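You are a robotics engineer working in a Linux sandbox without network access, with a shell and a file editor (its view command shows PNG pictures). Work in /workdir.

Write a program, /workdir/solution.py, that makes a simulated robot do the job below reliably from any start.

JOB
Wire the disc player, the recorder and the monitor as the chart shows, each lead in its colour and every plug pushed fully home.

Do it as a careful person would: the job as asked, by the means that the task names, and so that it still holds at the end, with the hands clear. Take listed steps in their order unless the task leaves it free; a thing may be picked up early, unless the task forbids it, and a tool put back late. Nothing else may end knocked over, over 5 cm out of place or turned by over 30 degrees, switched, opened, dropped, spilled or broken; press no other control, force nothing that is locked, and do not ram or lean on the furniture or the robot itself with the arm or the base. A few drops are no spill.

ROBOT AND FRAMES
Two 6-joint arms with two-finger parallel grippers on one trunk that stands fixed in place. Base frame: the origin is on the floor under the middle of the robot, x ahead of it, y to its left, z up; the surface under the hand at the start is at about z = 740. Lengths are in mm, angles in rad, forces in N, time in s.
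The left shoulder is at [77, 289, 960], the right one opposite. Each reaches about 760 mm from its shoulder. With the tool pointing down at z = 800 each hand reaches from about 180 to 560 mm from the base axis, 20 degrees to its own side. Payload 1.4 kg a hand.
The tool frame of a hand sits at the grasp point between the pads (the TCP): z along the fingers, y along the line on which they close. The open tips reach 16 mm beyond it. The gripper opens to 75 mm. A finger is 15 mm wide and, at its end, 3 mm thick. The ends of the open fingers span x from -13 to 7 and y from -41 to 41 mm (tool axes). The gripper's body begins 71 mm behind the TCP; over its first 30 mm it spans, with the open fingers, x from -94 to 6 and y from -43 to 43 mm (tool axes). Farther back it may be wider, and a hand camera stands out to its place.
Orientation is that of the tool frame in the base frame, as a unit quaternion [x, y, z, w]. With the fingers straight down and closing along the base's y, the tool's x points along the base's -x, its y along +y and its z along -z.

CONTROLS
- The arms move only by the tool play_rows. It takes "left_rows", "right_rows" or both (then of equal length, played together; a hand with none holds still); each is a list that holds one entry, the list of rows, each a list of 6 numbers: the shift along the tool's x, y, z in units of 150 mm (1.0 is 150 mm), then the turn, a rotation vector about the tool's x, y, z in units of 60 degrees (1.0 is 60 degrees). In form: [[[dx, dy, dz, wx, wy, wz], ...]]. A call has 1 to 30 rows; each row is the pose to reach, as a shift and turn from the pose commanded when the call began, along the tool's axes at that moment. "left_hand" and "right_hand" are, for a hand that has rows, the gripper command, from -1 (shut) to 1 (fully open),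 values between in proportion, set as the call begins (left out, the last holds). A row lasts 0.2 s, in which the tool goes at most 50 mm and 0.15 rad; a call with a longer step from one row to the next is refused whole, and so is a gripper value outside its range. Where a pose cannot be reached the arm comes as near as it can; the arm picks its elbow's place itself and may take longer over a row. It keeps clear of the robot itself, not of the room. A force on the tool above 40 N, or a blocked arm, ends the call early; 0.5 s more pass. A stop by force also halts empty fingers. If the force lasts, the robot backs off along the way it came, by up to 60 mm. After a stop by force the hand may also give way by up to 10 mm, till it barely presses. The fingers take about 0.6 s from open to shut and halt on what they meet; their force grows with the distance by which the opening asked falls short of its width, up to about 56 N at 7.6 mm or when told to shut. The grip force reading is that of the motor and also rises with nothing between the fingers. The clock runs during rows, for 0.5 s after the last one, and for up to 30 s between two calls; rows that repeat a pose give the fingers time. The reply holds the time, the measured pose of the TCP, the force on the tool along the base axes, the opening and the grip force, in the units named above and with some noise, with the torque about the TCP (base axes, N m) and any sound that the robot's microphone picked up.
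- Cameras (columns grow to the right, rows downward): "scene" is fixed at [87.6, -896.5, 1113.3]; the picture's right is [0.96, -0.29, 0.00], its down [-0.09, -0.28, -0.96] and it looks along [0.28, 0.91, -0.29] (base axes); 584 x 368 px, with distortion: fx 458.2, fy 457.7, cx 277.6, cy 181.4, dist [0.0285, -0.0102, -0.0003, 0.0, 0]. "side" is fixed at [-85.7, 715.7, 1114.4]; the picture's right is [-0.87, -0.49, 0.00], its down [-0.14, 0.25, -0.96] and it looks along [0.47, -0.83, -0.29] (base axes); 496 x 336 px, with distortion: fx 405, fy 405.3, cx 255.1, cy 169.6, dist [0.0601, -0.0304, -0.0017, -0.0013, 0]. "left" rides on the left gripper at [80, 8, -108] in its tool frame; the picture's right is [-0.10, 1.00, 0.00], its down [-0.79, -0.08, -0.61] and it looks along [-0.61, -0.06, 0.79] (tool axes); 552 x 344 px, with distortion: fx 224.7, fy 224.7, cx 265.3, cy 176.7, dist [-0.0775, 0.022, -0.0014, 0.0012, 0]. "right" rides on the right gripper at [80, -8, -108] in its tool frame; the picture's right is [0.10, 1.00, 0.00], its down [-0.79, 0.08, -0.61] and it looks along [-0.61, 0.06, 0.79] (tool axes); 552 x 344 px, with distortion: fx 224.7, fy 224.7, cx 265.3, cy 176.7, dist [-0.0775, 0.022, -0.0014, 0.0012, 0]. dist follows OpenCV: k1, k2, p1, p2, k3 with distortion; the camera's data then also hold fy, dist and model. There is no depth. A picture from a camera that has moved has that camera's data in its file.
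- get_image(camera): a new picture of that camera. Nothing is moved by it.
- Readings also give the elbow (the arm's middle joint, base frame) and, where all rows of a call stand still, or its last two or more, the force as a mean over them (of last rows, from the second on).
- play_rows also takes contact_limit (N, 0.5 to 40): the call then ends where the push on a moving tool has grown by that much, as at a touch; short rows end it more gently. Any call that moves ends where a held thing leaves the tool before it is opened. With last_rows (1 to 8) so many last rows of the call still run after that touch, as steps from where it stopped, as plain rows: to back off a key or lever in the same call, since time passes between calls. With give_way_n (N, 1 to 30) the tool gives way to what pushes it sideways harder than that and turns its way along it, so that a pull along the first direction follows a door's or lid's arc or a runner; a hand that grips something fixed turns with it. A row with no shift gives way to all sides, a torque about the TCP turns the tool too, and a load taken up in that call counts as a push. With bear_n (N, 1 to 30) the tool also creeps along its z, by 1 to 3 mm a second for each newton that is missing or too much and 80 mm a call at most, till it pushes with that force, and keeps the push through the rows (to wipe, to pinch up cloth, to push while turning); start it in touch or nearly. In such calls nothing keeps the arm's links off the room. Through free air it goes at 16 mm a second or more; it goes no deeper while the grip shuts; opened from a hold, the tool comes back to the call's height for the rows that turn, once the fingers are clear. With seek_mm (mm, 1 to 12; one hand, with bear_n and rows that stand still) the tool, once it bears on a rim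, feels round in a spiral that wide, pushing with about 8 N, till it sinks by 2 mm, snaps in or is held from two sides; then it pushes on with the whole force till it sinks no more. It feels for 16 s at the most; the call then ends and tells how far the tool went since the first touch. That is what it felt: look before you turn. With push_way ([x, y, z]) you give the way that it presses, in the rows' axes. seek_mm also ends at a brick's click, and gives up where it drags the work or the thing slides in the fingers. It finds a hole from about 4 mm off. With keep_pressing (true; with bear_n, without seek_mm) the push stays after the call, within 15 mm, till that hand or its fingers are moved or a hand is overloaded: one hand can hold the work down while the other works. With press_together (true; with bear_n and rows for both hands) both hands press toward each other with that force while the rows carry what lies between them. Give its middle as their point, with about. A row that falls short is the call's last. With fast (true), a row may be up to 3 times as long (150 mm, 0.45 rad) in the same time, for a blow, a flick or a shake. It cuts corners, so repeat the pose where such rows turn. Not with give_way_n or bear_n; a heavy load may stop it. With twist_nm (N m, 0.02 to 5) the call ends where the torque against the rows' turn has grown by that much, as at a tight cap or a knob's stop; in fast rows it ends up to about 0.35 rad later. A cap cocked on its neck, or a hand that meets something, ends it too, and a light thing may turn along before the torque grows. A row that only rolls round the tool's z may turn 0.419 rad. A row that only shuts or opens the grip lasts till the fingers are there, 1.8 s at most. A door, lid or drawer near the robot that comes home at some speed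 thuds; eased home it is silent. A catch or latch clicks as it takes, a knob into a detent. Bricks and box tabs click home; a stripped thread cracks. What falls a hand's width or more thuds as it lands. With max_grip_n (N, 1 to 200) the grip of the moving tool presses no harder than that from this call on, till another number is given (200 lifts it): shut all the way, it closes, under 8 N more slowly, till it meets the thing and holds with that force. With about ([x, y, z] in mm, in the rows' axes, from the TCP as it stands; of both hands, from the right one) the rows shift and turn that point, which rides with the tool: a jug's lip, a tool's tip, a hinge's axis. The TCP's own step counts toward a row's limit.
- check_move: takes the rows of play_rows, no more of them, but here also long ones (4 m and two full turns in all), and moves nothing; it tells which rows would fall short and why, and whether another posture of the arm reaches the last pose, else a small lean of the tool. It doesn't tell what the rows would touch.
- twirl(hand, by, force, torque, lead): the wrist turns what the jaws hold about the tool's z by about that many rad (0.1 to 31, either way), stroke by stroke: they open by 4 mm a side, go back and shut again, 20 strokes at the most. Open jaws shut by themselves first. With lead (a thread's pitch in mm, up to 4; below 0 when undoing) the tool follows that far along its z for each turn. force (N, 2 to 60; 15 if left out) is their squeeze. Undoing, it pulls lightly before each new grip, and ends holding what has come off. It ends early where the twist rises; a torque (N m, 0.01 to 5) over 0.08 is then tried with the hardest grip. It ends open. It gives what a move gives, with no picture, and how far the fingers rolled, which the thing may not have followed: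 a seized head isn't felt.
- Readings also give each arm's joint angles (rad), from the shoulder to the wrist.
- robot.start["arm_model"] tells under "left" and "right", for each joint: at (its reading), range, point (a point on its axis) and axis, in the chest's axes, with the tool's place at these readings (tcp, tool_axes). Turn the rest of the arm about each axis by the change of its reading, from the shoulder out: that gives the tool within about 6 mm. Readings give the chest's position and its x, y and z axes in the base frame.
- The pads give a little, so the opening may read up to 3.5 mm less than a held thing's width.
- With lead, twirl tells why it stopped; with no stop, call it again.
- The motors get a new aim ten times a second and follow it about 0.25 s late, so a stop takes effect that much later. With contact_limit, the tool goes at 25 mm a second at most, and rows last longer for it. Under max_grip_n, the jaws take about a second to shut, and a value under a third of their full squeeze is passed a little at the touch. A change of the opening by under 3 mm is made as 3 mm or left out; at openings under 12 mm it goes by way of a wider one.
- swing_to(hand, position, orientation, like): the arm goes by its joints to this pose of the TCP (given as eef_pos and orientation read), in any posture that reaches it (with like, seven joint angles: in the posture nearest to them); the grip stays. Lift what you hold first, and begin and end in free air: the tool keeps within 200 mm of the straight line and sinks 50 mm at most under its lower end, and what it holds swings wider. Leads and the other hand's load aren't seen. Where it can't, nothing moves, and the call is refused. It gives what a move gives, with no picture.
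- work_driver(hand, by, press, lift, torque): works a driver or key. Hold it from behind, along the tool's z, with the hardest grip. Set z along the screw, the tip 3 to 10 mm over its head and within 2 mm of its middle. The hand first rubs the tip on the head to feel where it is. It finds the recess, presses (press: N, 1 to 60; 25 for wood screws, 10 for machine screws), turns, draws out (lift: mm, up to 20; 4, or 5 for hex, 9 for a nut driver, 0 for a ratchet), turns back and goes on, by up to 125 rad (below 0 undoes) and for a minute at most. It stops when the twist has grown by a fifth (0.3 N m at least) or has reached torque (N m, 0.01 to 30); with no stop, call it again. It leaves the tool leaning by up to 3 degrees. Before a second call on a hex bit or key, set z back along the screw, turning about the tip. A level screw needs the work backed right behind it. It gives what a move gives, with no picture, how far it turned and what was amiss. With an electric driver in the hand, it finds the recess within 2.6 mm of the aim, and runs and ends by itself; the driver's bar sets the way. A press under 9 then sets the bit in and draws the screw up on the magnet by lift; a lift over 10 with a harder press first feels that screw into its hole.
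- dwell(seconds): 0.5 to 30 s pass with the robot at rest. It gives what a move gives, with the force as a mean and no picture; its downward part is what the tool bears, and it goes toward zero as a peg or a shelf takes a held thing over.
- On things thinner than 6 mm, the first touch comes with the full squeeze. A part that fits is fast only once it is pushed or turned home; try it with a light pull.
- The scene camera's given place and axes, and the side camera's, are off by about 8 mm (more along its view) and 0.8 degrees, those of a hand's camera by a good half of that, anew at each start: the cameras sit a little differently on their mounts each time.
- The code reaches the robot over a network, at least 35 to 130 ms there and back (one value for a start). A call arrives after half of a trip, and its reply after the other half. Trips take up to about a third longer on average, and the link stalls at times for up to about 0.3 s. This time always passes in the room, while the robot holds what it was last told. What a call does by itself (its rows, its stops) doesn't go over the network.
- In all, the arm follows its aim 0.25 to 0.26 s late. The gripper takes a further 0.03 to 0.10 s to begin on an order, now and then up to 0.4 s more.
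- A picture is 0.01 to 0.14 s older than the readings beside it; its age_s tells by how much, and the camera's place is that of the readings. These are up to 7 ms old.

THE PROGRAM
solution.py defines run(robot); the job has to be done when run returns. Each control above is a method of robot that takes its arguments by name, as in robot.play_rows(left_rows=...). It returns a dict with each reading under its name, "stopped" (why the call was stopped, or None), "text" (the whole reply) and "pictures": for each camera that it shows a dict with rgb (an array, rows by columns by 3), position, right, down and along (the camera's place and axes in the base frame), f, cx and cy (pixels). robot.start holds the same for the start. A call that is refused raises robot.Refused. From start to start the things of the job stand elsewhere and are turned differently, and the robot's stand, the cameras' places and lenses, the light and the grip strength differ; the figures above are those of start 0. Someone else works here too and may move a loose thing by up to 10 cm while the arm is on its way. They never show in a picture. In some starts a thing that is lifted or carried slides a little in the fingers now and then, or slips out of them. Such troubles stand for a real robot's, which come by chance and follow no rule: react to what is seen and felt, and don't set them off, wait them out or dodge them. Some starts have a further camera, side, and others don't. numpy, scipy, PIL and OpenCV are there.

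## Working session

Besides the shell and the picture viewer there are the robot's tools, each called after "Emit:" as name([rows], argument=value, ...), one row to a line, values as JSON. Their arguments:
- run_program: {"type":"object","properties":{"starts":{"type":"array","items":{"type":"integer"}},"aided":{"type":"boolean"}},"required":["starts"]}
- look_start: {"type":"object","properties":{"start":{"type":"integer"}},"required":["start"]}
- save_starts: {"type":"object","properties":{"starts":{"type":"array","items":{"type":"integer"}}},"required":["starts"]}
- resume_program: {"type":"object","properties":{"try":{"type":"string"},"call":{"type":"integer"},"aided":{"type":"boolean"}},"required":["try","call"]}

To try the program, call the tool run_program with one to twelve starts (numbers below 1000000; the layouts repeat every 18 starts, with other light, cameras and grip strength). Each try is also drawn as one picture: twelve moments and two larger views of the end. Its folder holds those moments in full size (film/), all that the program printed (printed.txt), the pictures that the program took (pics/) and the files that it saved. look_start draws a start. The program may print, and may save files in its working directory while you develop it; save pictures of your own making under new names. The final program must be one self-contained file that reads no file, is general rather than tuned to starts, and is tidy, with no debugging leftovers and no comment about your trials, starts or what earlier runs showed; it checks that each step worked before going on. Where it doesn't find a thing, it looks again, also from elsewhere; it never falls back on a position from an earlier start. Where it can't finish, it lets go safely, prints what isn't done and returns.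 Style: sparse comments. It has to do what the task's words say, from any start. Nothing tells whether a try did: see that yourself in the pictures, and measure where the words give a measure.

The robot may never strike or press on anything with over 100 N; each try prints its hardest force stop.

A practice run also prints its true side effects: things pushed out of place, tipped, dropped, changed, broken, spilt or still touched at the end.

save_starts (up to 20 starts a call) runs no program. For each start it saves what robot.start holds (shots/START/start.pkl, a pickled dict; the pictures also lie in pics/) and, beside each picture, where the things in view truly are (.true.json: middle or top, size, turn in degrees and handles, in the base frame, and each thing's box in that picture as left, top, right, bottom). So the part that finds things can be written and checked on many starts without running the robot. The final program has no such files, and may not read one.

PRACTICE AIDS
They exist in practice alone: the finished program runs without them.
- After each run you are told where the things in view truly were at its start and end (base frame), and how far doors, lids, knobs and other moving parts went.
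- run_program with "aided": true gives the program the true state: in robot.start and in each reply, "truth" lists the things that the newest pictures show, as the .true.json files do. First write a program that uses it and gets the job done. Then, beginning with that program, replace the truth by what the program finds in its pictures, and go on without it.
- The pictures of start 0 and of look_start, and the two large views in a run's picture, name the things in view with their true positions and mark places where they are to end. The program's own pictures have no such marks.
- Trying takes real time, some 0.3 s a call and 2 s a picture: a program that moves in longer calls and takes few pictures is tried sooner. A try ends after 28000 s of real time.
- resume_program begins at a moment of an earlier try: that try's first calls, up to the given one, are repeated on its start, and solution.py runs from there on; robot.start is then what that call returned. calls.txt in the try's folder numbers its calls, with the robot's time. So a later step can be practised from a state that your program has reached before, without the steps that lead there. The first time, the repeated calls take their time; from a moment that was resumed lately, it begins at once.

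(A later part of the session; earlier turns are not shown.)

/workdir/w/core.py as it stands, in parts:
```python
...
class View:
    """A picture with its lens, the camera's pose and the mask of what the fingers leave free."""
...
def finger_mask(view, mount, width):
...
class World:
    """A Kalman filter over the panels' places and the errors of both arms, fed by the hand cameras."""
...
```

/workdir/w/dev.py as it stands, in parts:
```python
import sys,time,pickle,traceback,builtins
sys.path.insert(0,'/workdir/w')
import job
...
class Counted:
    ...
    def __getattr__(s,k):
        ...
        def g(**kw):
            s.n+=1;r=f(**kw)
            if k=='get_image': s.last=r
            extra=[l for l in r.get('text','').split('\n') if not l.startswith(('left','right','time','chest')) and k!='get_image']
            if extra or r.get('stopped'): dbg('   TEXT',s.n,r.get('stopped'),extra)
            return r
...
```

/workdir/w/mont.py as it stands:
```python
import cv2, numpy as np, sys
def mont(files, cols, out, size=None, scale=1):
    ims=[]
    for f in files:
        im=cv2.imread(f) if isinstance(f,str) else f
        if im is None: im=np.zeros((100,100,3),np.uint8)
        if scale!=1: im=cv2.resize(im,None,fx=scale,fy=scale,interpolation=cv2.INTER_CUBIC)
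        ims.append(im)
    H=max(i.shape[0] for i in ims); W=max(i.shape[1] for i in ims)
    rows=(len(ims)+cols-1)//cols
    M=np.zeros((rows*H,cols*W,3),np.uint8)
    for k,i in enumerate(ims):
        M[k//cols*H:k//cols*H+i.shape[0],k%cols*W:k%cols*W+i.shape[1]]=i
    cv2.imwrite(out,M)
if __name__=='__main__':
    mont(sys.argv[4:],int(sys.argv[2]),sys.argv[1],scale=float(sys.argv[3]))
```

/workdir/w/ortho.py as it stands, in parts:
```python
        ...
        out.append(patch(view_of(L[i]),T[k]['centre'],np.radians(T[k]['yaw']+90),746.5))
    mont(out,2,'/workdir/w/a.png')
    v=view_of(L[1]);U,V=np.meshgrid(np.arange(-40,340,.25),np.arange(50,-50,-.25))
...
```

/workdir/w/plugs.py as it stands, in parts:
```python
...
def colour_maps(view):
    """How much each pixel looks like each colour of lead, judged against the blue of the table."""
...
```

```bash
cd /workdir; grep -v "^$" runs/012_start0/dbg.txt | cut -c1-200 | head -190; cat runs/012_start0/printed.txt
```

```text
[3 #0]    look survey left 0 jump [ 9.9 -7.3 -0.9]
[5 #1]    look survey left 0 jump [-7.3 -2.9  1.5]
[9 #3]    look survey right 0 jump [5.2 2.1 4.7]
[26 #11] found [<red 410 141 -5° w2.73>, <white 390 -104 -18° w2.50>, <white 393 -18 -16° w2.38>, <white 387 -200 -32° w2.26>, <yellow 398 255 -9° w2.15>, <yellow 409 335 -7° w1.96>, <black 425 -152 -
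SNAP lead0 call 26
[26 #11] ==== lead red ((0, 'RIGHT OUT'), (1, 'RIGHT IN')) t 52
[28 #12] refind [<red 410 141 -6° w0.78>, <red 417 221 -5° w0.72>] [1 0]
[28 #12] next <red 417 221 -5° w1.62> (0, 'RIGHT OUT') left
[30 #13] seen [<red 418 222 -5° w0.64>]
[32 #14] seen [<red 419 222 -5° w0.47>]
[36 #16] held [ 0.8  0.  11.5] 11.6
[42 #19] offset [-32.   -1.   -1.8]
[44 #20] offset [-14.9  -0.4  -0.5]
[46 #21] offset [-5.   0.5  0.1]
[48 #22] push 0 [-1.7  0.1 -0.3] slid 0.0
[50 #23] push 2 [ 1.2  0.1 -0.1] slid 0.1
[52 #24] push 4 [ 6.   0.  -0.3] slid 0.4
[54 #25] push 6 [ 7.1  0.  -0.3] slid 0.6
[56 #26] push 8 [ 8.   0.1 -0.3] slid 0.6
[58 #27] push 10 [ 9.9  0.  -0.3] slid 0.6
[60 #28] push 12 [12.1 -0.  -0.2] slid 0.1
[62 #29] push 13 [12.2  0.  -0.3] slid 0.8
[64 #30] push 14 [12.2 -0.  -0.2] slid 0.7
[66 #31] push 15 [12.3 -0.  -0.2] slid 1.6
[68 #32] push 16 [15.2 -0.4  1.2] slid 10.6
[70 #33]    look plug_in left 8 jump [1.1 3.6 2.2]
[70 #33] relaxed [21.1  1.4  2.8]
[76 #36] refind [<red 439 114 -14° w0.72>] [0]
[76 #36] next <red 439 114 -14° w2.73> (1, 'RIGHT IN') left
[78 #37] seen [<red 438 114 -13° w0.66>]
[80 #38] seen [<red 440 114 -14° w0.52>]
[84 #40] held [-1.1  0.  12.5] 11.3
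[90 #43] offset [-31.3  -1.9  -0. ]
[92 #44] offset [-14.3   0.2  -0.5]
[94 #45] offset [-4.4 -0.2  1.1]
[96 #46] push 0 [-1.8  0.4 -0.1] slid -0.2
[98 #47] push 2 [2.1 0.3 0.4] slid 0.2
[100 #48] push 4 [7.  0.2 0.3] slid 0.8
[102 #49] push 6 [8.4 0.1 0.3] slid 1.5
[104 #50] push 8 [9.3 0.1 0.3] slid 2.0
   TEXT 105 None ['heard: snap']
[106 #51] push 10 [13.2  0.2  0.4] slid 1.9
[108 #52] push 12 [13.2  0.1  0.3] slid 2.7
[110 #53] push 13 [13.2  0.1  0.3] slid 2.9
[112 #54] push 14 [13.2  0.1  0.3] slid 3.4
[114 #55] relaxed [13.2  0.1  0.1]
SNAP lead1 call 118
[118 #57] ==== lead white ((1, 'AUDIO OUT'), (2, 'AUDIO IN')) t 171
[121 #58] refind [<white 387 -199 -31° w0.68>, <white 390 -103 -17° w0.63>, <white 347 -268 -30° w0.61>, <white 393 -16 -18° w0.53>] [0 2 3 1]
[121 #58] next <white 387 -199 -31° w2.26> (1, 'AUDIO OUT') right
[123 #59] seen [<white 387 -199 -30° w0.27>]
[125 #60] seen []
[131 #63] refind [<white 388 -198 -31° w0.67>, <white 391 -102 -18° w0.66>, <white 394 -15 -18° w0.58>, <white 348 -267 -32° w0.52>] [0 3 2 1]
[131 #63] next <white 388 -198 -31° w2.26> (1, 'AUDIO OUT') right
[133 #64] seen []
[139 #67] refind [<white 392 -201 -30° w0.77>, <white 391 -102 -17° w0.63>, <white 394 -15 -18° w0.52>, <white 348 -267 -29° w0.49>] [0 3 2 1]
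[139 #67] next <white 392 -201 -30° w2.26> (1, 'AUDIO OUT') right
[141 #68] seen [<white 388 -199 -29° w0.40>]
[143 #69] seen []
[149 #72] refind [<white 393 -200 -31° w0.77>, <white 391 -101 -17° w0.62>, <white 348 -267 -29° w0.57>, <white 395 -14 -17° w0.48>] [0 2 3 1]
[149 #72] next <white 393 -200 -31° w2.26> (1, 'AUDIO OUT') right
[151 #73] seen []
[157 #76] refind [<white 392 -200 -31° w0.75>, <white 391 -102 -17° w0.63>, <white 348 -267 -29° w0.57>, <white 394 -15 -18° w0.52>] [0 2 3 1]
[157 #76] next <white 392 -200 -31° w2.26> (1, 'AUDIO OUT') right
[159 #77] seen [<white 388 -199 -31° w0.32>]
[161 #78] seen []
SNAP lead2 call 165
[165 #80] ==== lead white ((0, 'LEFT OUT'), (1, 'LEFT IN')) t 221
[167 #81] refind [<white 390 -103 -16° w0.64>, <white 393 -16 -19° w0.62>, <white 348 -267 -31° w0.60>, <white 388 -199 -29° w0.56>] [1 0 3 2]
[167 #81] next <white 390 -103 -16° w2.50> (1, 'LEFT IN') left
[171 #82] seen [<white 392 -103 -17° w0.50>]
[173 #83] seen [<white 393 -103 -17° w0.26>]
[177 #85] held [ 0.2  0.  11.8] 11.3
[180 #86]    move left [405.1  79.5 795.6] err [-1.9 -7.8  1.7]
[183 #88] offset [-31.5  -0.3  -1.4]
[185 #89] offset [-15.2   0.2  -0. ]
[187 #90] offset [-5.1  0.2 -0.7]
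[189 #91] push 0 [-1.9  0.   0.1] slid -0.1
[191 #92] push 2 [ 2.9 -0.   0.3] slid 0.2
[193 #93] push 4 [6.4 0.1 0.1] slid 0.7
[195 #94] push 6 [8.2 0.  0.1] slid 0.9
[197 #95] push 8 [9.2 0.  0.1] slid 1.4
   TEXT 198 None ['heard: snap']
[199 #96] push 10 [11.9  0.1  0.1] slid 1.9
[201 #97] push 12 [13.3  0.   0.1] slid 2.6
[203 #98] push 13 [13.3  0.   0. ] slid 3.0
[205 #99] relaxed [13.2 -0.  -0.1]
[211 #102] refind [<white 388 -198 -33° w0.52>, <white 347 -267 -30° w0.38>, <white 393 22 -66° w0.32>] [2 0 1]
[211 #102] next <white 393 22 -66° w2.38> (0, 'LEFT OUT') left
[213 #103] seen [<white 397 28 -156° w0.20>]
[214 #103]    move left [401.1  30.2 771.2] err [-5.7  8.2  1.8]
[215 #104]    look take left 0 jump [-0.3 -0.3 -0.4]
[215 #104] seen []
[217 #105]    look let_go left 0 jump [-0.1 -0.1  0.1]
[218 #105]    move left [415.3  52.7 817.7] err [-4.8  2.7 -9.5]
[219 #106]    look let_go left 0 jump [-0.3  0.4 -0.3]
[222 #107] refind [<white 393 22 -67° w0.61>, <white 388 -199 -33° w0.43>, <white 347 -267 -34° w0.38>] [0 1 2]
[222 #107] next <white 393 22 -67° w2.38> (0, 'LEFT OUT') left
[224 #108] seen [<white 392 23 -66° w0.25>]
[226 #109] seen []
[232 #112] refind [<white 393 22 -67° w0.54>, <white 387 -199 -34° w0.48>, <white 347 -267 -34° w0.39>, <white 578 508 -164° w0.07>] [0 1 2]
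[232 #112] next <white 393 22 -67° w2.38> (0, 'LEFT OUT') left
[234 #113] seen [<white 451 41 -166° w0.16>, <white 392 22 -62° w0.20>]
[236 #114] seen []
[242 #117] refind [<white 393 22 -67° w0.57>, <white 387 -198 -33° w0.48>, <white 347 -267 -34° w0.38>] [0 1 2]
[242 #117] next <white 393 22 -67° w2.38> (0, 'LEFT OUT') left
[244 #118] seen [<white 392 23 -65° w0.26>]
[246 #119] seen []
SNAP lead3 call 250
[250 #121] ==== lead yellow ((0, 'VIDEO OUT'), (1, 'VIDEO IN')) t 337
[252 #122] refind [<yellow 407 337 -7° w0.66>, <yellow 398 258 -7° w0.65>] [0 1 2 3]
[252 #122] next <yellow 398 258 -7° w2.15> (1, 'VIDEO IN') left
[254 #123] seen [<yellow 400 257 -7° w0.65>]
[256 #124] seen [<yellow 400 257 -7° w0.48>]
   TEXT 259 stopped in row 4 (left hand): the force on the tool passed its limit at 40 N (the readings are from after the stop); the commanded pose is now the measured one ['stops so far: 1, the harde
[260 #126] held [6.3 0.  8.5] 11.3
   TEXT 261 None ['stops so far: 1, the hardest at 40 N']
   TEXT 263 None ['stops so far: 1, the hardest at 40 N']
   TEXT 265 None ['stops so far: 1, the hardest at 40 N']
[266 #129] offset [-31.   -4.1  -0. ]
   TEXT 267 None ['stops so far: 1, the hardest at 40 N']
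[268 #130] offset [-14.7   0.5  -0.3]
   TEXT 269 None ['stops so far: 1, the hardest at 40 N']
[270 #131] offset [-6.5  0.1 -0. ]
   TEXT 271 None ['stops so far: 1, the hardest at 40 N']
[272 #132] push 0 [-6.5  0.1 -0. ] slid 0.0
   TEXT 273 None ['stops so far: 1, the hardest at 40 N']
[274 #133] push 2 [-5.3  0.1  0. ] slid 0.5
   TEXT 275 None ['stops so far: 1, the hardest at 40 N']
[276 #134] push 4 [-4.6  0.1  0. ] slid 0.7
   TEXT 277 None ['stops so far: 1, the hardest at 40 N']
[278 #135] push 6 [-2.1  0.3  0.2] slid 1.0
   TEXT 279 None ['stops so far: 1, the hardest at 40 N']
[280 #136] relaxed [-2.   0.3  0.2]
   TEXT 281 None ['stops so far: 1, the hardest at 40 N']
   TEXT 283 None ['stops so far: 1, the hardest at 40 N']
   TEXT 285 None ['stops so far: 1, the hardest at 40 N']
[286 #139] refind [<yellow 411 322 51° w0.60>, <yellow 507 100 179° w0.29>] [0 2 3]
[286 #139] next <yellow 411 322 51° w1.96> (0, 'VIDEO OUT') left
   TEXT 287 None ['stops so far: 1, the hardest at 40 N']
[288 #140] seen [<yellow 410 322 51° w0.66>]
   TEXT 289 None ['stops so far: 1, the hardest at 40 N']
[290 #141] seen [<yellow 412 324 51° w0.53>]
   TEXT 291 None ['stops so far: 1, the hardest at 40 N']
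   TEXT 293 None ['stops so far: 1, the hardest at 40 N']
[294 #143] held [ 0.4  0.  11.7] 11.6
   TEXT 295 None ['stops so far: 1, the hardest at 40 N']
   TEXT 297 None ['stops so far: 1, the hardest at 40 N']
   TEXT 299 None ['stops so far: 1, the hardest at 40 N']
[300 #146] offset [-32.   -2.4  -1.4]
   TEXT 301 None ['stops so far: 1, the hardest at 40 N']
[302 #147] offset [-14.3   0.5  -0.8]
   TEXT 303 None ['stops so far: 1, the hardest at 40 N']
[304 #148] offset [-5.7  0.7 -0.3]
   TEXT 305 None ['stops so far: 1, the hardest at 40 N']
[306 #149] push 0 [-2.7  0.1  0. ] slid -0.1
   TEXT 307 None ['stops so far: 1, the hardest at 40 N']
[308 #150] push 2 [ 1.4 -0.1  0.2] slid 0.2
   TEXT 309 None ['stops so far: 1, the hardest at 40 N']
[310 #151] push 4 [5.5 0.  0.1] slid 0.4
   TEXT 311 None ['stops so far: 1, the hardest at 40 N']
[312 #152] push 6 [7.4 0.1 0.1] slid 0.8
   TEXT 313 None ['heard: snap', 'stops so far: 1, the hardest at 40 N']
[314 #153] push 8 [10.8  0.1  0.3] slid 1.1
   TEXT 315 None ['stops so far: 1, the hardest at 40 N']
[316 #154] push 10 [12.   0.1  0.2] slid 1.4
   TEXT 317 None ['stops so far: 1, the hardest at 40 N']
[318 #155] push 12 [11.9  0.1  0.3] slid 1.9
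   TEXT 319 None ['stops so far: 1, the hardest at 40 N']
[320 #156] push 13 [11.9  0.1  0.2] slid 1.9
   TEXT 321 None ['stops so far: 1, the hardest at 40 N']
[322 #157] push 14 [11.9  0.1  0.2] slid 2.5
   TEXT 323 None ['stops so far: 1, the hardest at 40 N']
[324 #158] push 15 [12.1  0.1  0.3] slid 11.8
   TEXT 325 None ['stops so far: 1, the hardest at 40 N']
[326 #159] relaxed [13.3 -0.2 -0.4]
   TEXT 327 None ['stops so far: 1, the hardest at 40 N']
   TEXT 329 None ['stops so far: 1, the hardest at 40 N']
SNAP lead4 call 330
[330 #161] ==== lead black ((1, 'ANT OUT'), (2, 'ANT IN')) t 468
   TEXT 331 None ['stops so far: 1, the hardest at 40 N']
[332 #162] refind [<black 427 -152 -7° w0.42>, <black 442 -74 -8° w0.11>] [1 0]
[332 #162] next <black 427 -152 -7° w1.93> (2, 'ANT IN') right
   TEXT 333 None ['stops so far: 1, the hardest at 40 N']
[333 #162]    move right [ 422.3 -151.6  802.2] err [5.8 2.7 4.5]
[334 #163] seen [<black 430 -152 -7° w0.62>]
   TEXT 335 None ['stops so far: 1, the hardest at 40 N']
[336 #164] seen [<black 430 -152 -9° w0.52>]
   TEXT 337 None ['stops so far: 1, the hardest at 40 N']
   TEXT 339 None ['stops so far: 1, the hardest at 40 N']
```

View /workdir/runs/012_start0/film.png

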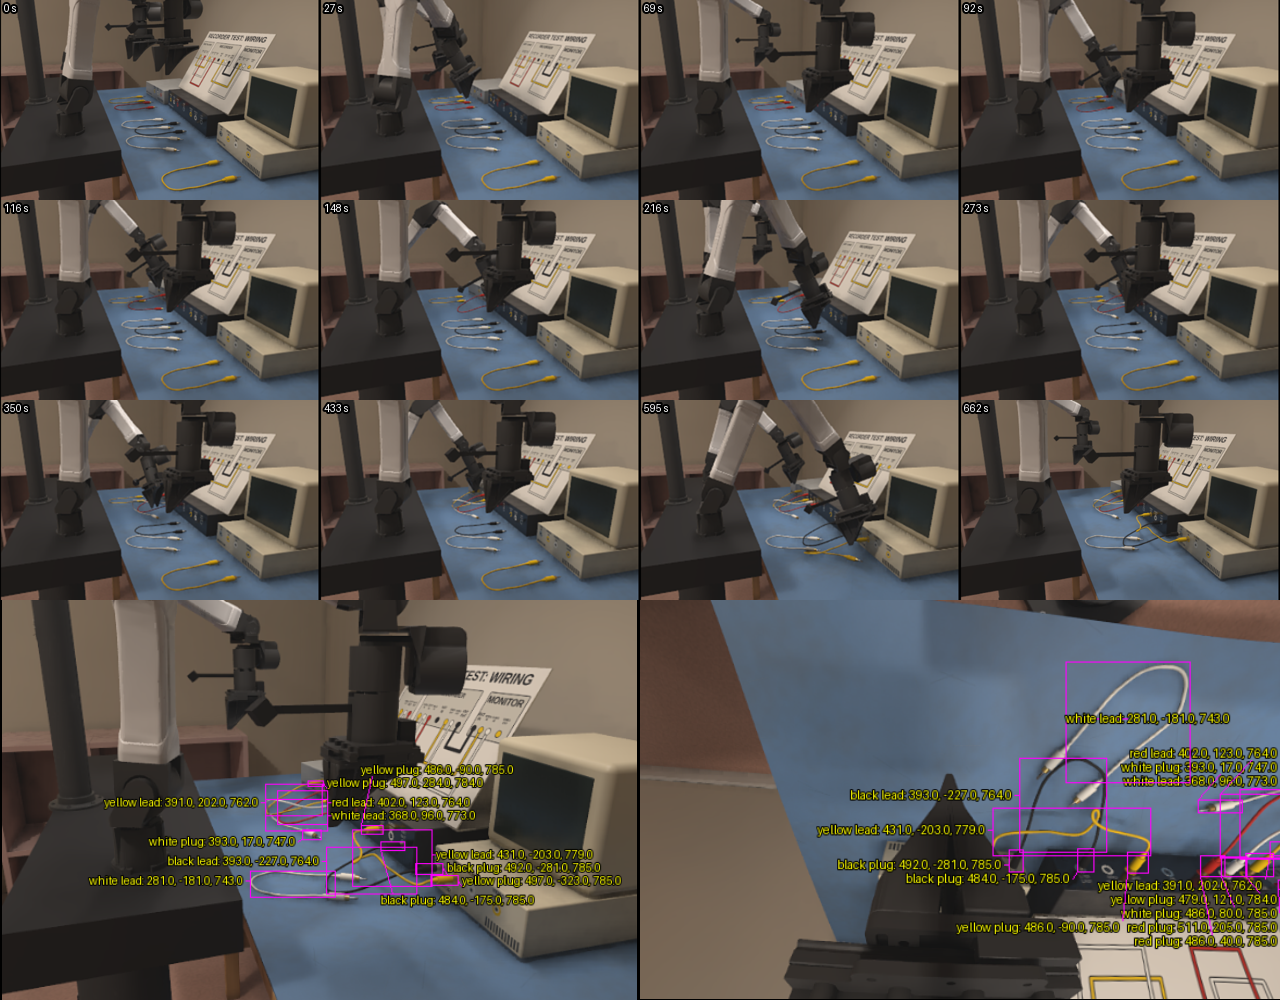

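```bash
cd /workdir; grep -v "TEXT.*None \['stops so far" runs/012_start0/dbg.txt | sed -n '/lead4/,$p' | cut -c1-150 | grep -v "push [0246] "; cd w; sed -i "s/not l.startswith(('left','right','time','chest'))/not l.startswith(('left','right','time','chest','stops so far'))/" dev.py
cat > show.py <<'E'
import sys;sys.path.insert(0,'/workdir/w')
from dev import *
from mont import mont
import glob
def load(run):
    L=pickle.load(open(glob.glob('/workdir/runs/%s*/log.pkl'%run)[0],'rb'))
    for l in L:
        if l['pic']['rgb'].ndim<3: l['pic']['rgb']=cv2.imdecode(l['pic']['rgb'],1)
    return L
def view_of(l):
    v=View(l['pic']);v.p,v.R=l['pose'];v.free=finger_mask(v,l['mount'],l['width']);return v
def world_of(l):
    w=World();w.x=l['x'].copy();w.known=[True]*3;return w
NEAR=(156,90,416,290)
def show(run,sel,cols=3,crop=None,scale=1,out='/workdir/w/a.png',gain=1.2):
    L=load(run);ims=[]
    for i,l in enumerate(L):
        if not (sel(i,l) if callable(sel) else i in sel): continue
        im=l['pic']['rgb'][::-1,::-1,::-1]
        if crop: im=im[crop[1]:crop[3],crop[0]:crop[2]]
        im=cv2.resize(np.clip(im*gain,0,255).astype(np.uint8),None,fx=scale,fy=scale,interpolation=cv2.INTER_CUBIC)
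        cv2.putText(im,'%d %s %s'%(i,l['side'][0],l['tag']),(4,16),0,.55,(0,255,0),1);ims.append(im)
    mont(ims,cols,out)
E
python -c "
from show import *
show('012',[59,60,64,103,109,113,124,125,126,127,136,138],4,NEAR,1.6)"
```

```text
SNAP lead4 call 330
[330 #161] ==== lead black ((1, 'ANT OUT'), (2, 'ANT IN')) t 468
[332 #162] refind [<black 427 -152 -7° w0.42>, <black 442 -74 -8° w0.11>] [1 0]
[332 #162] next <black 427 -152 -7° w1.93> (2, 'ANT IN') right
[333 #162]    move right [ 422.3 -151.6  802.2] err [5.8 2.7 4.5]
[334 #163] seen [<black 430 -152 -7° w0.62>]
[336 #164] seen [<black 430 -152 -9° w0.52>]
[340 #166] held [3.8 0.  9.9] 11.3
[346 #169] offset [-31.3   2.1   0. ]
[348 #170] offset [-15.2   1.7   0.6]
[350 #171] offset [-5.5  0.3 -0.3]
[360 #176] push 8 [ 4.5  0.3 -0.5] slid 2.2
[362 #177] push 10 [ 4.7  0.3 -0.4] slid 2.5
[364 #178] push 12 [ 5.1  0.3 -0.4] slid 3.2
[366 #179] relaxed [ 5.2  0.3 -0.5]
[372 #182] refind [<black 443 -84 47° w0.34>] [0]
[372 #182] next <black 443 -84 47° w1.44> (1, 'ANT OUT') right
[374 #183] seen [<black 445 -82 48° w0.64>]
[376 #184] seen [<black 444 -83 48° w0.49>, <black 432 -99 -121° w0.17>]
[380 #186] held [ 1.6  0.  11. ] 11.3
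[386 #189] offset [-31.7   0.   -1.1]
[388 #190] offset [-15.3  -0.3  -0.4]
[390 #191] offset [-5.2 -0.4  0. ]
[400 #196] push 8 [ 3.2  0.1 -0.1] slid 1.6
[402 #197] push 10 [ 4.  0. -0.] slid 2.1
[404 #198] push 12 [ 4.4  0.1 -0.1] slid 2.4
[406 #199] push 13 [ 5.1  0.1 -0.1] slid 2.6
   TEXT 407 None ['heard: snap', 'stops so far: 1, the hardest at 40 N']
[408 #200] push 14 [ 8.6  0.1 -0. ] slid 2.6
[410 #201] push 15 [ 8.6  0.1 -0.1] slid 3.1
[412 #202]    look plug_in right 12 jump [3.6 1.1 1.9]
[412 #202] relaxed [ 8.7  0.1 -0.2]
SNAP lead5 call 416
[416 #204] ==== lead yellow ((1, 'VIDEO OUT'), (2, 'VIDEO IN')) t 597
[418 #205] refind [<yellow 438 -454 0° w0.62>] [1 0]
[420 #206] refind [<yellow 438 -454 0° w1.21>, <yellow 437 -373 -1° w0.57>] [1 0]
[420 #206] next <yellow 438 -454 0° w1.45> (2, 'VIDEO IN') right
[422 #207] seen [<yellow 439 -453 1° w0.66>]
[424 #208] seen [<yellow 439 -452 2° w0.54>]
[428 #210] held [ 1.   0.  11.4] 11.6
[434 #213] offset [-31.1  -1.4  -0.7]
[436 #214] offset [-14.3  -1.6   0.2]
[438 #215] offset [-5.3 -0.6 -0.5]
[448 #220] push 8 [ 8.   0.1 -1.1] slid 0.9
[450 #221] push 10 [ 8.5  0.1 -1. ] slid 1.3
[452 #222] push 12 [ 9.   0.1 -1.1] slid 1.8
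[454 #223] push 13 [ 9.4  0.1 -1.1] slid 2.0
[456 #224] push 14 [ 9.6  0.1 -1.1] slid 2.4
   TEXT 457 None ['heard: snap', 'stops so far: 1, the hardest at 40 N']
[458 #225] push 15 [12.8  0.1 -1. ] slid 2.6
[460 #226] push 16 [13.3  0.  -1. ] slid 2.8
[462 #227] push 17 [13.4  0.  -1. ] slid 3.0
[464 #228] relaxed [13.1  0.  -1.3]
[470 #231] refind [] [0]
[472 #232] refind [<yellow 445 -350 -50° w0.52>, <yellow 506 174 -175° w0.12>] [0]
[472 #232] next <yellow 445 -350 -50° w1.09> (1, 'VIDEO OUT') right
[474 #233] seen [<yellow 448 -353 -49° w0.38>]
[476 #234] seen [<yellow 457 -351 -46° w0.40>]
[480 #236] held [ 2.8  0.  10.4] 11.3
[486 #239] offset [-31.5  -0.8  -0.5]
[488 #240] offset [-14.5  -0.6   0.2]
[490 #241] offset [-4.3 -0.8  0.7]
[500 #246] push 8 [5.7 0.1 1.9] slid 2.0
[502 #247] push 10 [6.1 0.1 1.9] slid 2.2
   TEXT 503 None ['heard: snap', 'stops so far: 1, the hardest at 40 N']
[504 #248] push 12 [10.1  0.1  2. ] slid 2.3
[506 #249] push 13 [10.1  0.1  1.9] slid 3.4
[508 #250] relaxed [9.9 0.  1.8]
END t 782 calls 523
```

View /workdir/w/a.png

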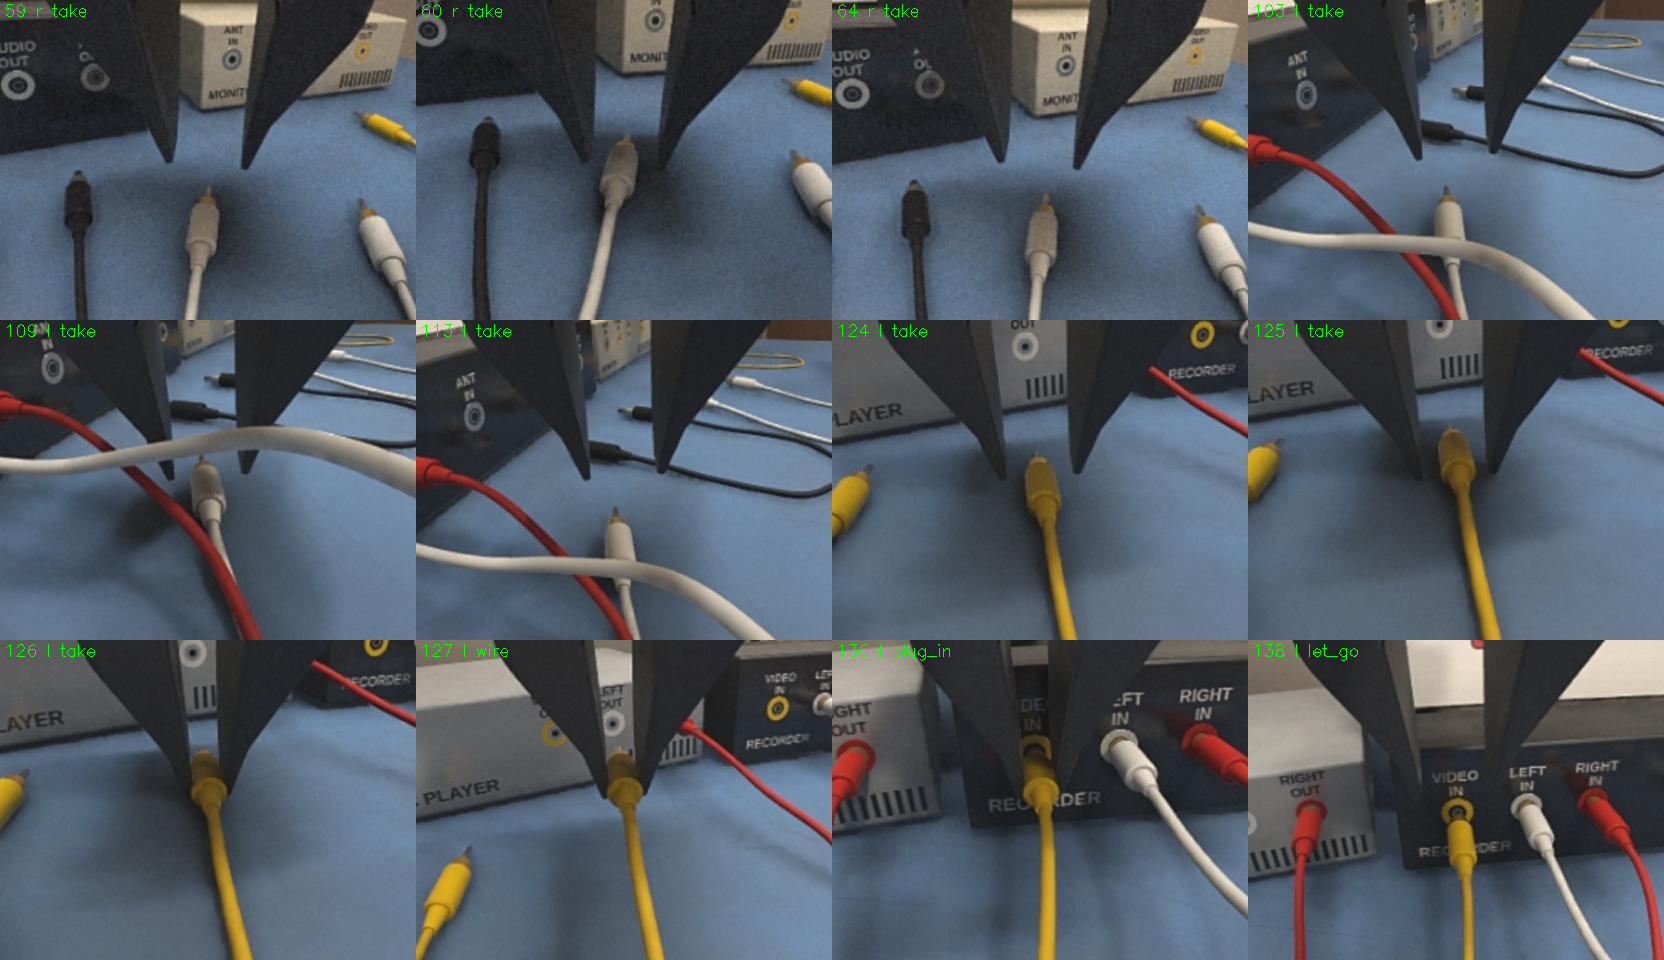

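```bash
cd /workdir/w; cat > t5.py <<'E'
from show import *
L=load('012')
for i,l in enumerate(L):
    if l['tag']=='take' and l['width']<15: print(i,l['lead'],'hover',L[i-2]['force'],'down',L[i-1]['force'],'shut',l['force'],'z',np.array([L[k]['tool'][0][2]-L[k]['x'][9]+45 for k in(i-2,i-1,i)]),'shift',l['tool'][0]-L[i-1]['tool'][0],'lead',(L[i-1]['order']-L[i-1]['q'])*1000)
M=pickle.load(open('/workdir/runs/012_start0/moves.pkl','rb'))
for tag in('travel','take','plug_in','let_go'):
    e=np.array([m['err'] for m in M if m['tag']==tag and m['kw'].get('learn',True)]);print(tag,len(e),e.mean(0),e.std(0))
np.set_printoptions(precision=2)
for m in M[::12]: print(m['side'],m['lag'].ravel())
ims=[]
for i in(59,60,109,184,124,126,102,81):
    v=view_of(L[i]);m=colour_maps(v)
    a=np.dstack([m['black'],m['white'],np.maximum(m['red'],m['yellow'])])*v.free[...,None]*255
    ims+=[v.rgb[::-1,::-1,::-1].astype(np.uint8),a[::-1,::-1].astype(np.uint8)]
mont(ims,4,'a.png')
E
python t5.py
```

```text
16 red hover [-0.7, -0.7, 1.8] down [-1.7, 0.6, 8.8] shut [-2.1, -0.2, 7.9] z [30.3 17.1 17.1] shift [ 1.6 -1.1 -0. ] lead [-10.7  30.8  11.5 -40.5 -10.6   7.6]
40 red hover [0.5, 0.2, 2.2] down [-7.2, 2.3, 5.8] shut [-5.8, 2.9, 5.0] z [31.  17.2 17.1] shift [ 1.5 -2.  -0.1] lead [ -4.1  33.4 -19.9 -33.4  -7.6  -2.5]
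85 white hover [0.0, 1.1, 2.0] down [-1.6, 1.2, 5.3] shut [-1.0, 0.2, 5.0] z [28.4 17.2 17.2] shift [ 0.4  0.  -0. ] lead [  3.4  30.1   7.  -24.5  -7.2  -8.5]
126 yellow hover [-0.1, 1.3, 3.2] down [-2.1, 1.7, 8.3] shut [-0.2, -1.1, 0.7] z [29.9 17.1 17.7] shift [ 8.4 -1.1  0.6] lead [  6.8  28.8  11.9 -41.4   7.    8.3]
143 yellow hover [-0.1, 1.0, 3.7] down [-2.6, -0.3, 8.0] shut [-1.6, -1.0, 6.7] z [32.9 17.1 17. ] shift [ 3.7 -0.7 -0.2] lead [ -4.1  31.6   7.8 -38.7 -10.6  -5.7]
166 black hover [-0.8, 0.5, 2.2] down [-1.2, 0.1, 5.7] shut [-0.9, -0.1, 4.8] z [30.8 16.7 16.7] shift [ 1.3  1.  -0. ] lead [  5.9  21.9  20.4 -22.8   8.6  19. ]
186 black hover [0.7, 0.6, 1.8] down [-0.7, -1.4, 6.8] shut [0.3, -0.1, 4.1] z [30.6 17.3 17.3] shift [1.4 1.3 0. ] lead [  6.8  25.9  24.9 -30.9 -17.5  -9.8]
210 yellow hover [0.3, -0.1, 2.7] down [-2.0, 1.7, 4.8] shut [-0.8, 0.8, 5.5] z [30.1 16.  16.2] shift [ 1.3 -0.9  0.2] lead [ -5.2  27.4  16.  -20.6 -10.6 -22.3]
236 yellow hover [0.4, 0.1, 2.9] down [-7.3, -0.1, 6.2] shut [-5.2, -0.4, 4.5] z [32.4 18.9 18.1] shift [ 1.4  0.3 -0.7] lead [  0.2  27.4  -0.7 -39.3 -17.9  -8.6]
travel 70 [ 0.1 -0.2  0. ] [1.8 2.1 1.3]
take 16 [-0.8  0.6 -0.2] [1.5 2.1 1.3]
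plug_in 27 [-0.7 -0.4 -0.4] [0.8 1.3 0.7]
let_go 18 [ 0.6  0.2 -0.2] [1.9 1.8 2.7]
right [-1.23 -1.   -1.   -0.73 -1.   -1.13  1.    1.04  0.83  1.    0.85  1.  ]
left [-1.39 -1.38 -1.06 -0.8  -0.92 -0.88  1.11  0.97  0.86  0.69  0.82  0.8 ]
left [-1.22 -1.08 -1.23 -1.01 -0.76 -0.71  0.58  1.06  0.76  0.68  0.53  0.5 ]
right [-1.12 -1.35 -1.45 -0.66 -0.46 -1.16  0.83  1.3   0.66  0.72  1.    0.97]
right [-0.92 -1.38 -1.46 -1.11 -0.91 -0.93  0.38  1.04  0.96  1.1   0.86  0.68]
left [-0.88 -1.27 -1.14 -0.9  -0.59 -0.9   0.44  0.92  0.77  0.66  0.96  0.31]
left [-1.21 -1.27 -1.41 -0.89 -0.91 -0.58  0.52  0.89  0.98  0.77  0.31  0.3 ]
left [-1.1  -1.4  -1.13 -0.92 -0.77 -0.62  0.77  0.93  0.85  0.42  0.79  0.67]
left [-1.21 -1.56 -1.25 -1.29 -0.57 -0.62  0.66  0.97  0.85  0.61  1.05  0.65]
right [-0.76 -1.48 -0.65 -0.83 -1.04 -1.13  0.93  0.84  1.4   0.94  0.62  0.64]
right [-0.79 -1.43 -1.11 -0.94 -1.16 -1.14  1.26  1.27  1.44  1.24  0.94  1.  ]
right [-0.66 -1.29 -0.83 -0.68 -0.93 -1.16  0.63  0.95  0.96  1.21  0.51  0.69]
left [-0.97 -1.56 -1.21 -1.29 -0.55 -0.68  0.79  1.02  0.99  0.61  1.02  0.4 ]
```

View /workdir/w/a.png

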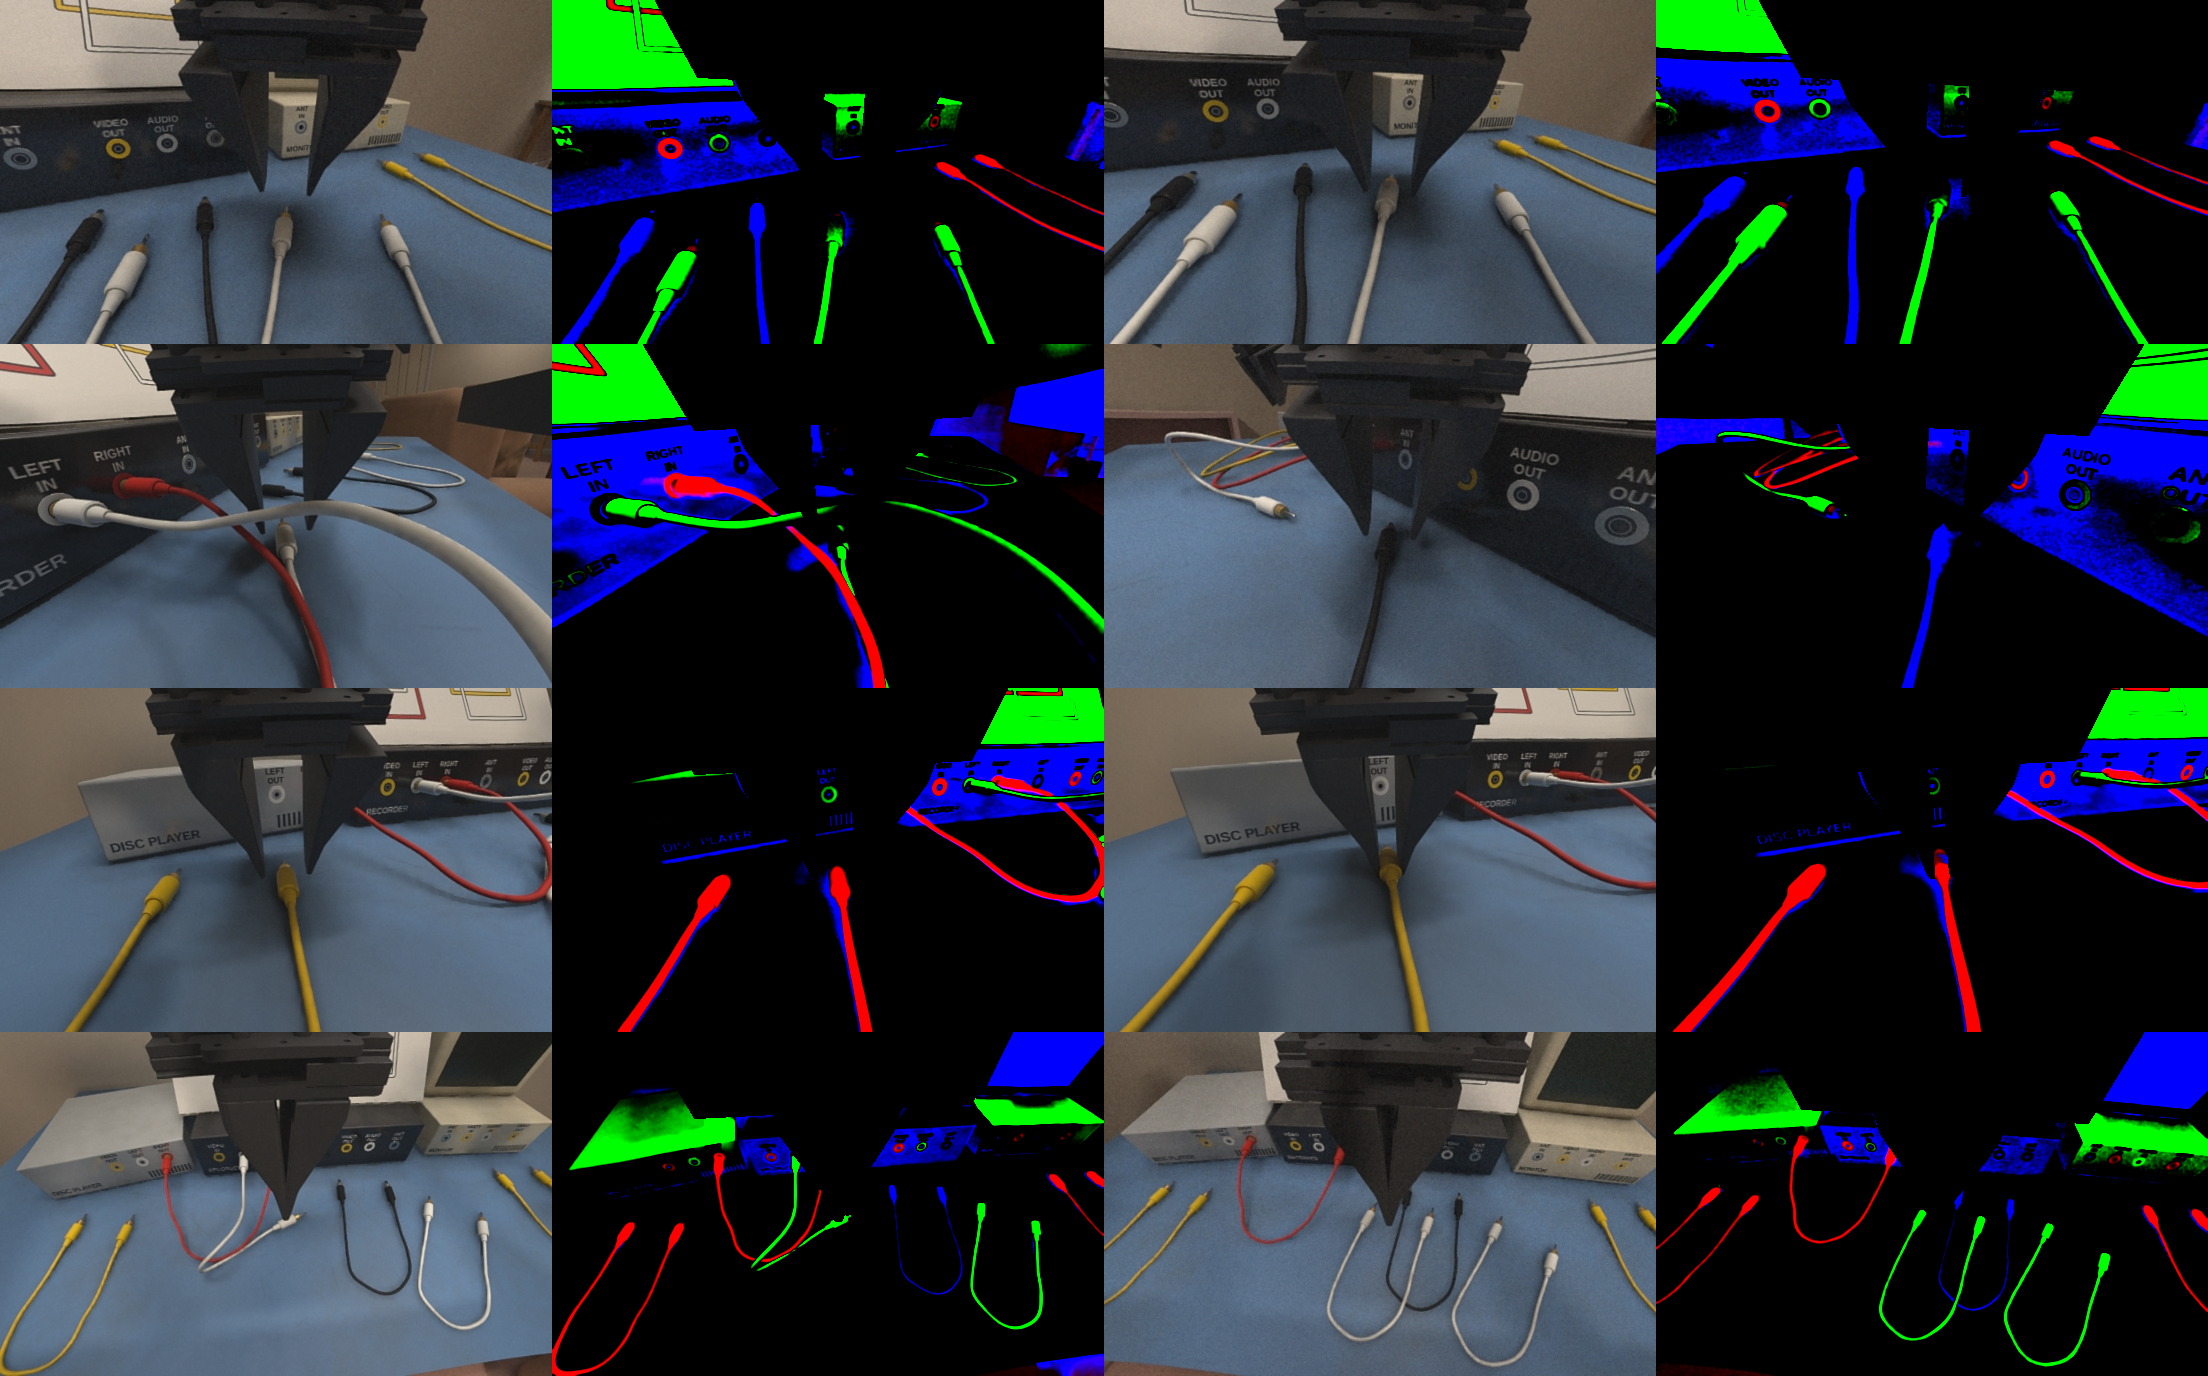

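```bash
cd /workdir/w; python -c "
from show import *
show('012',[16,17,18,21,35,85,86,87,90,101,166,167,168,171,181,186,187,188,191,203,236,237,238,241,252],5,(236,130,336,240),3.3,gain=1.7)"
```

```text
(no output)
```

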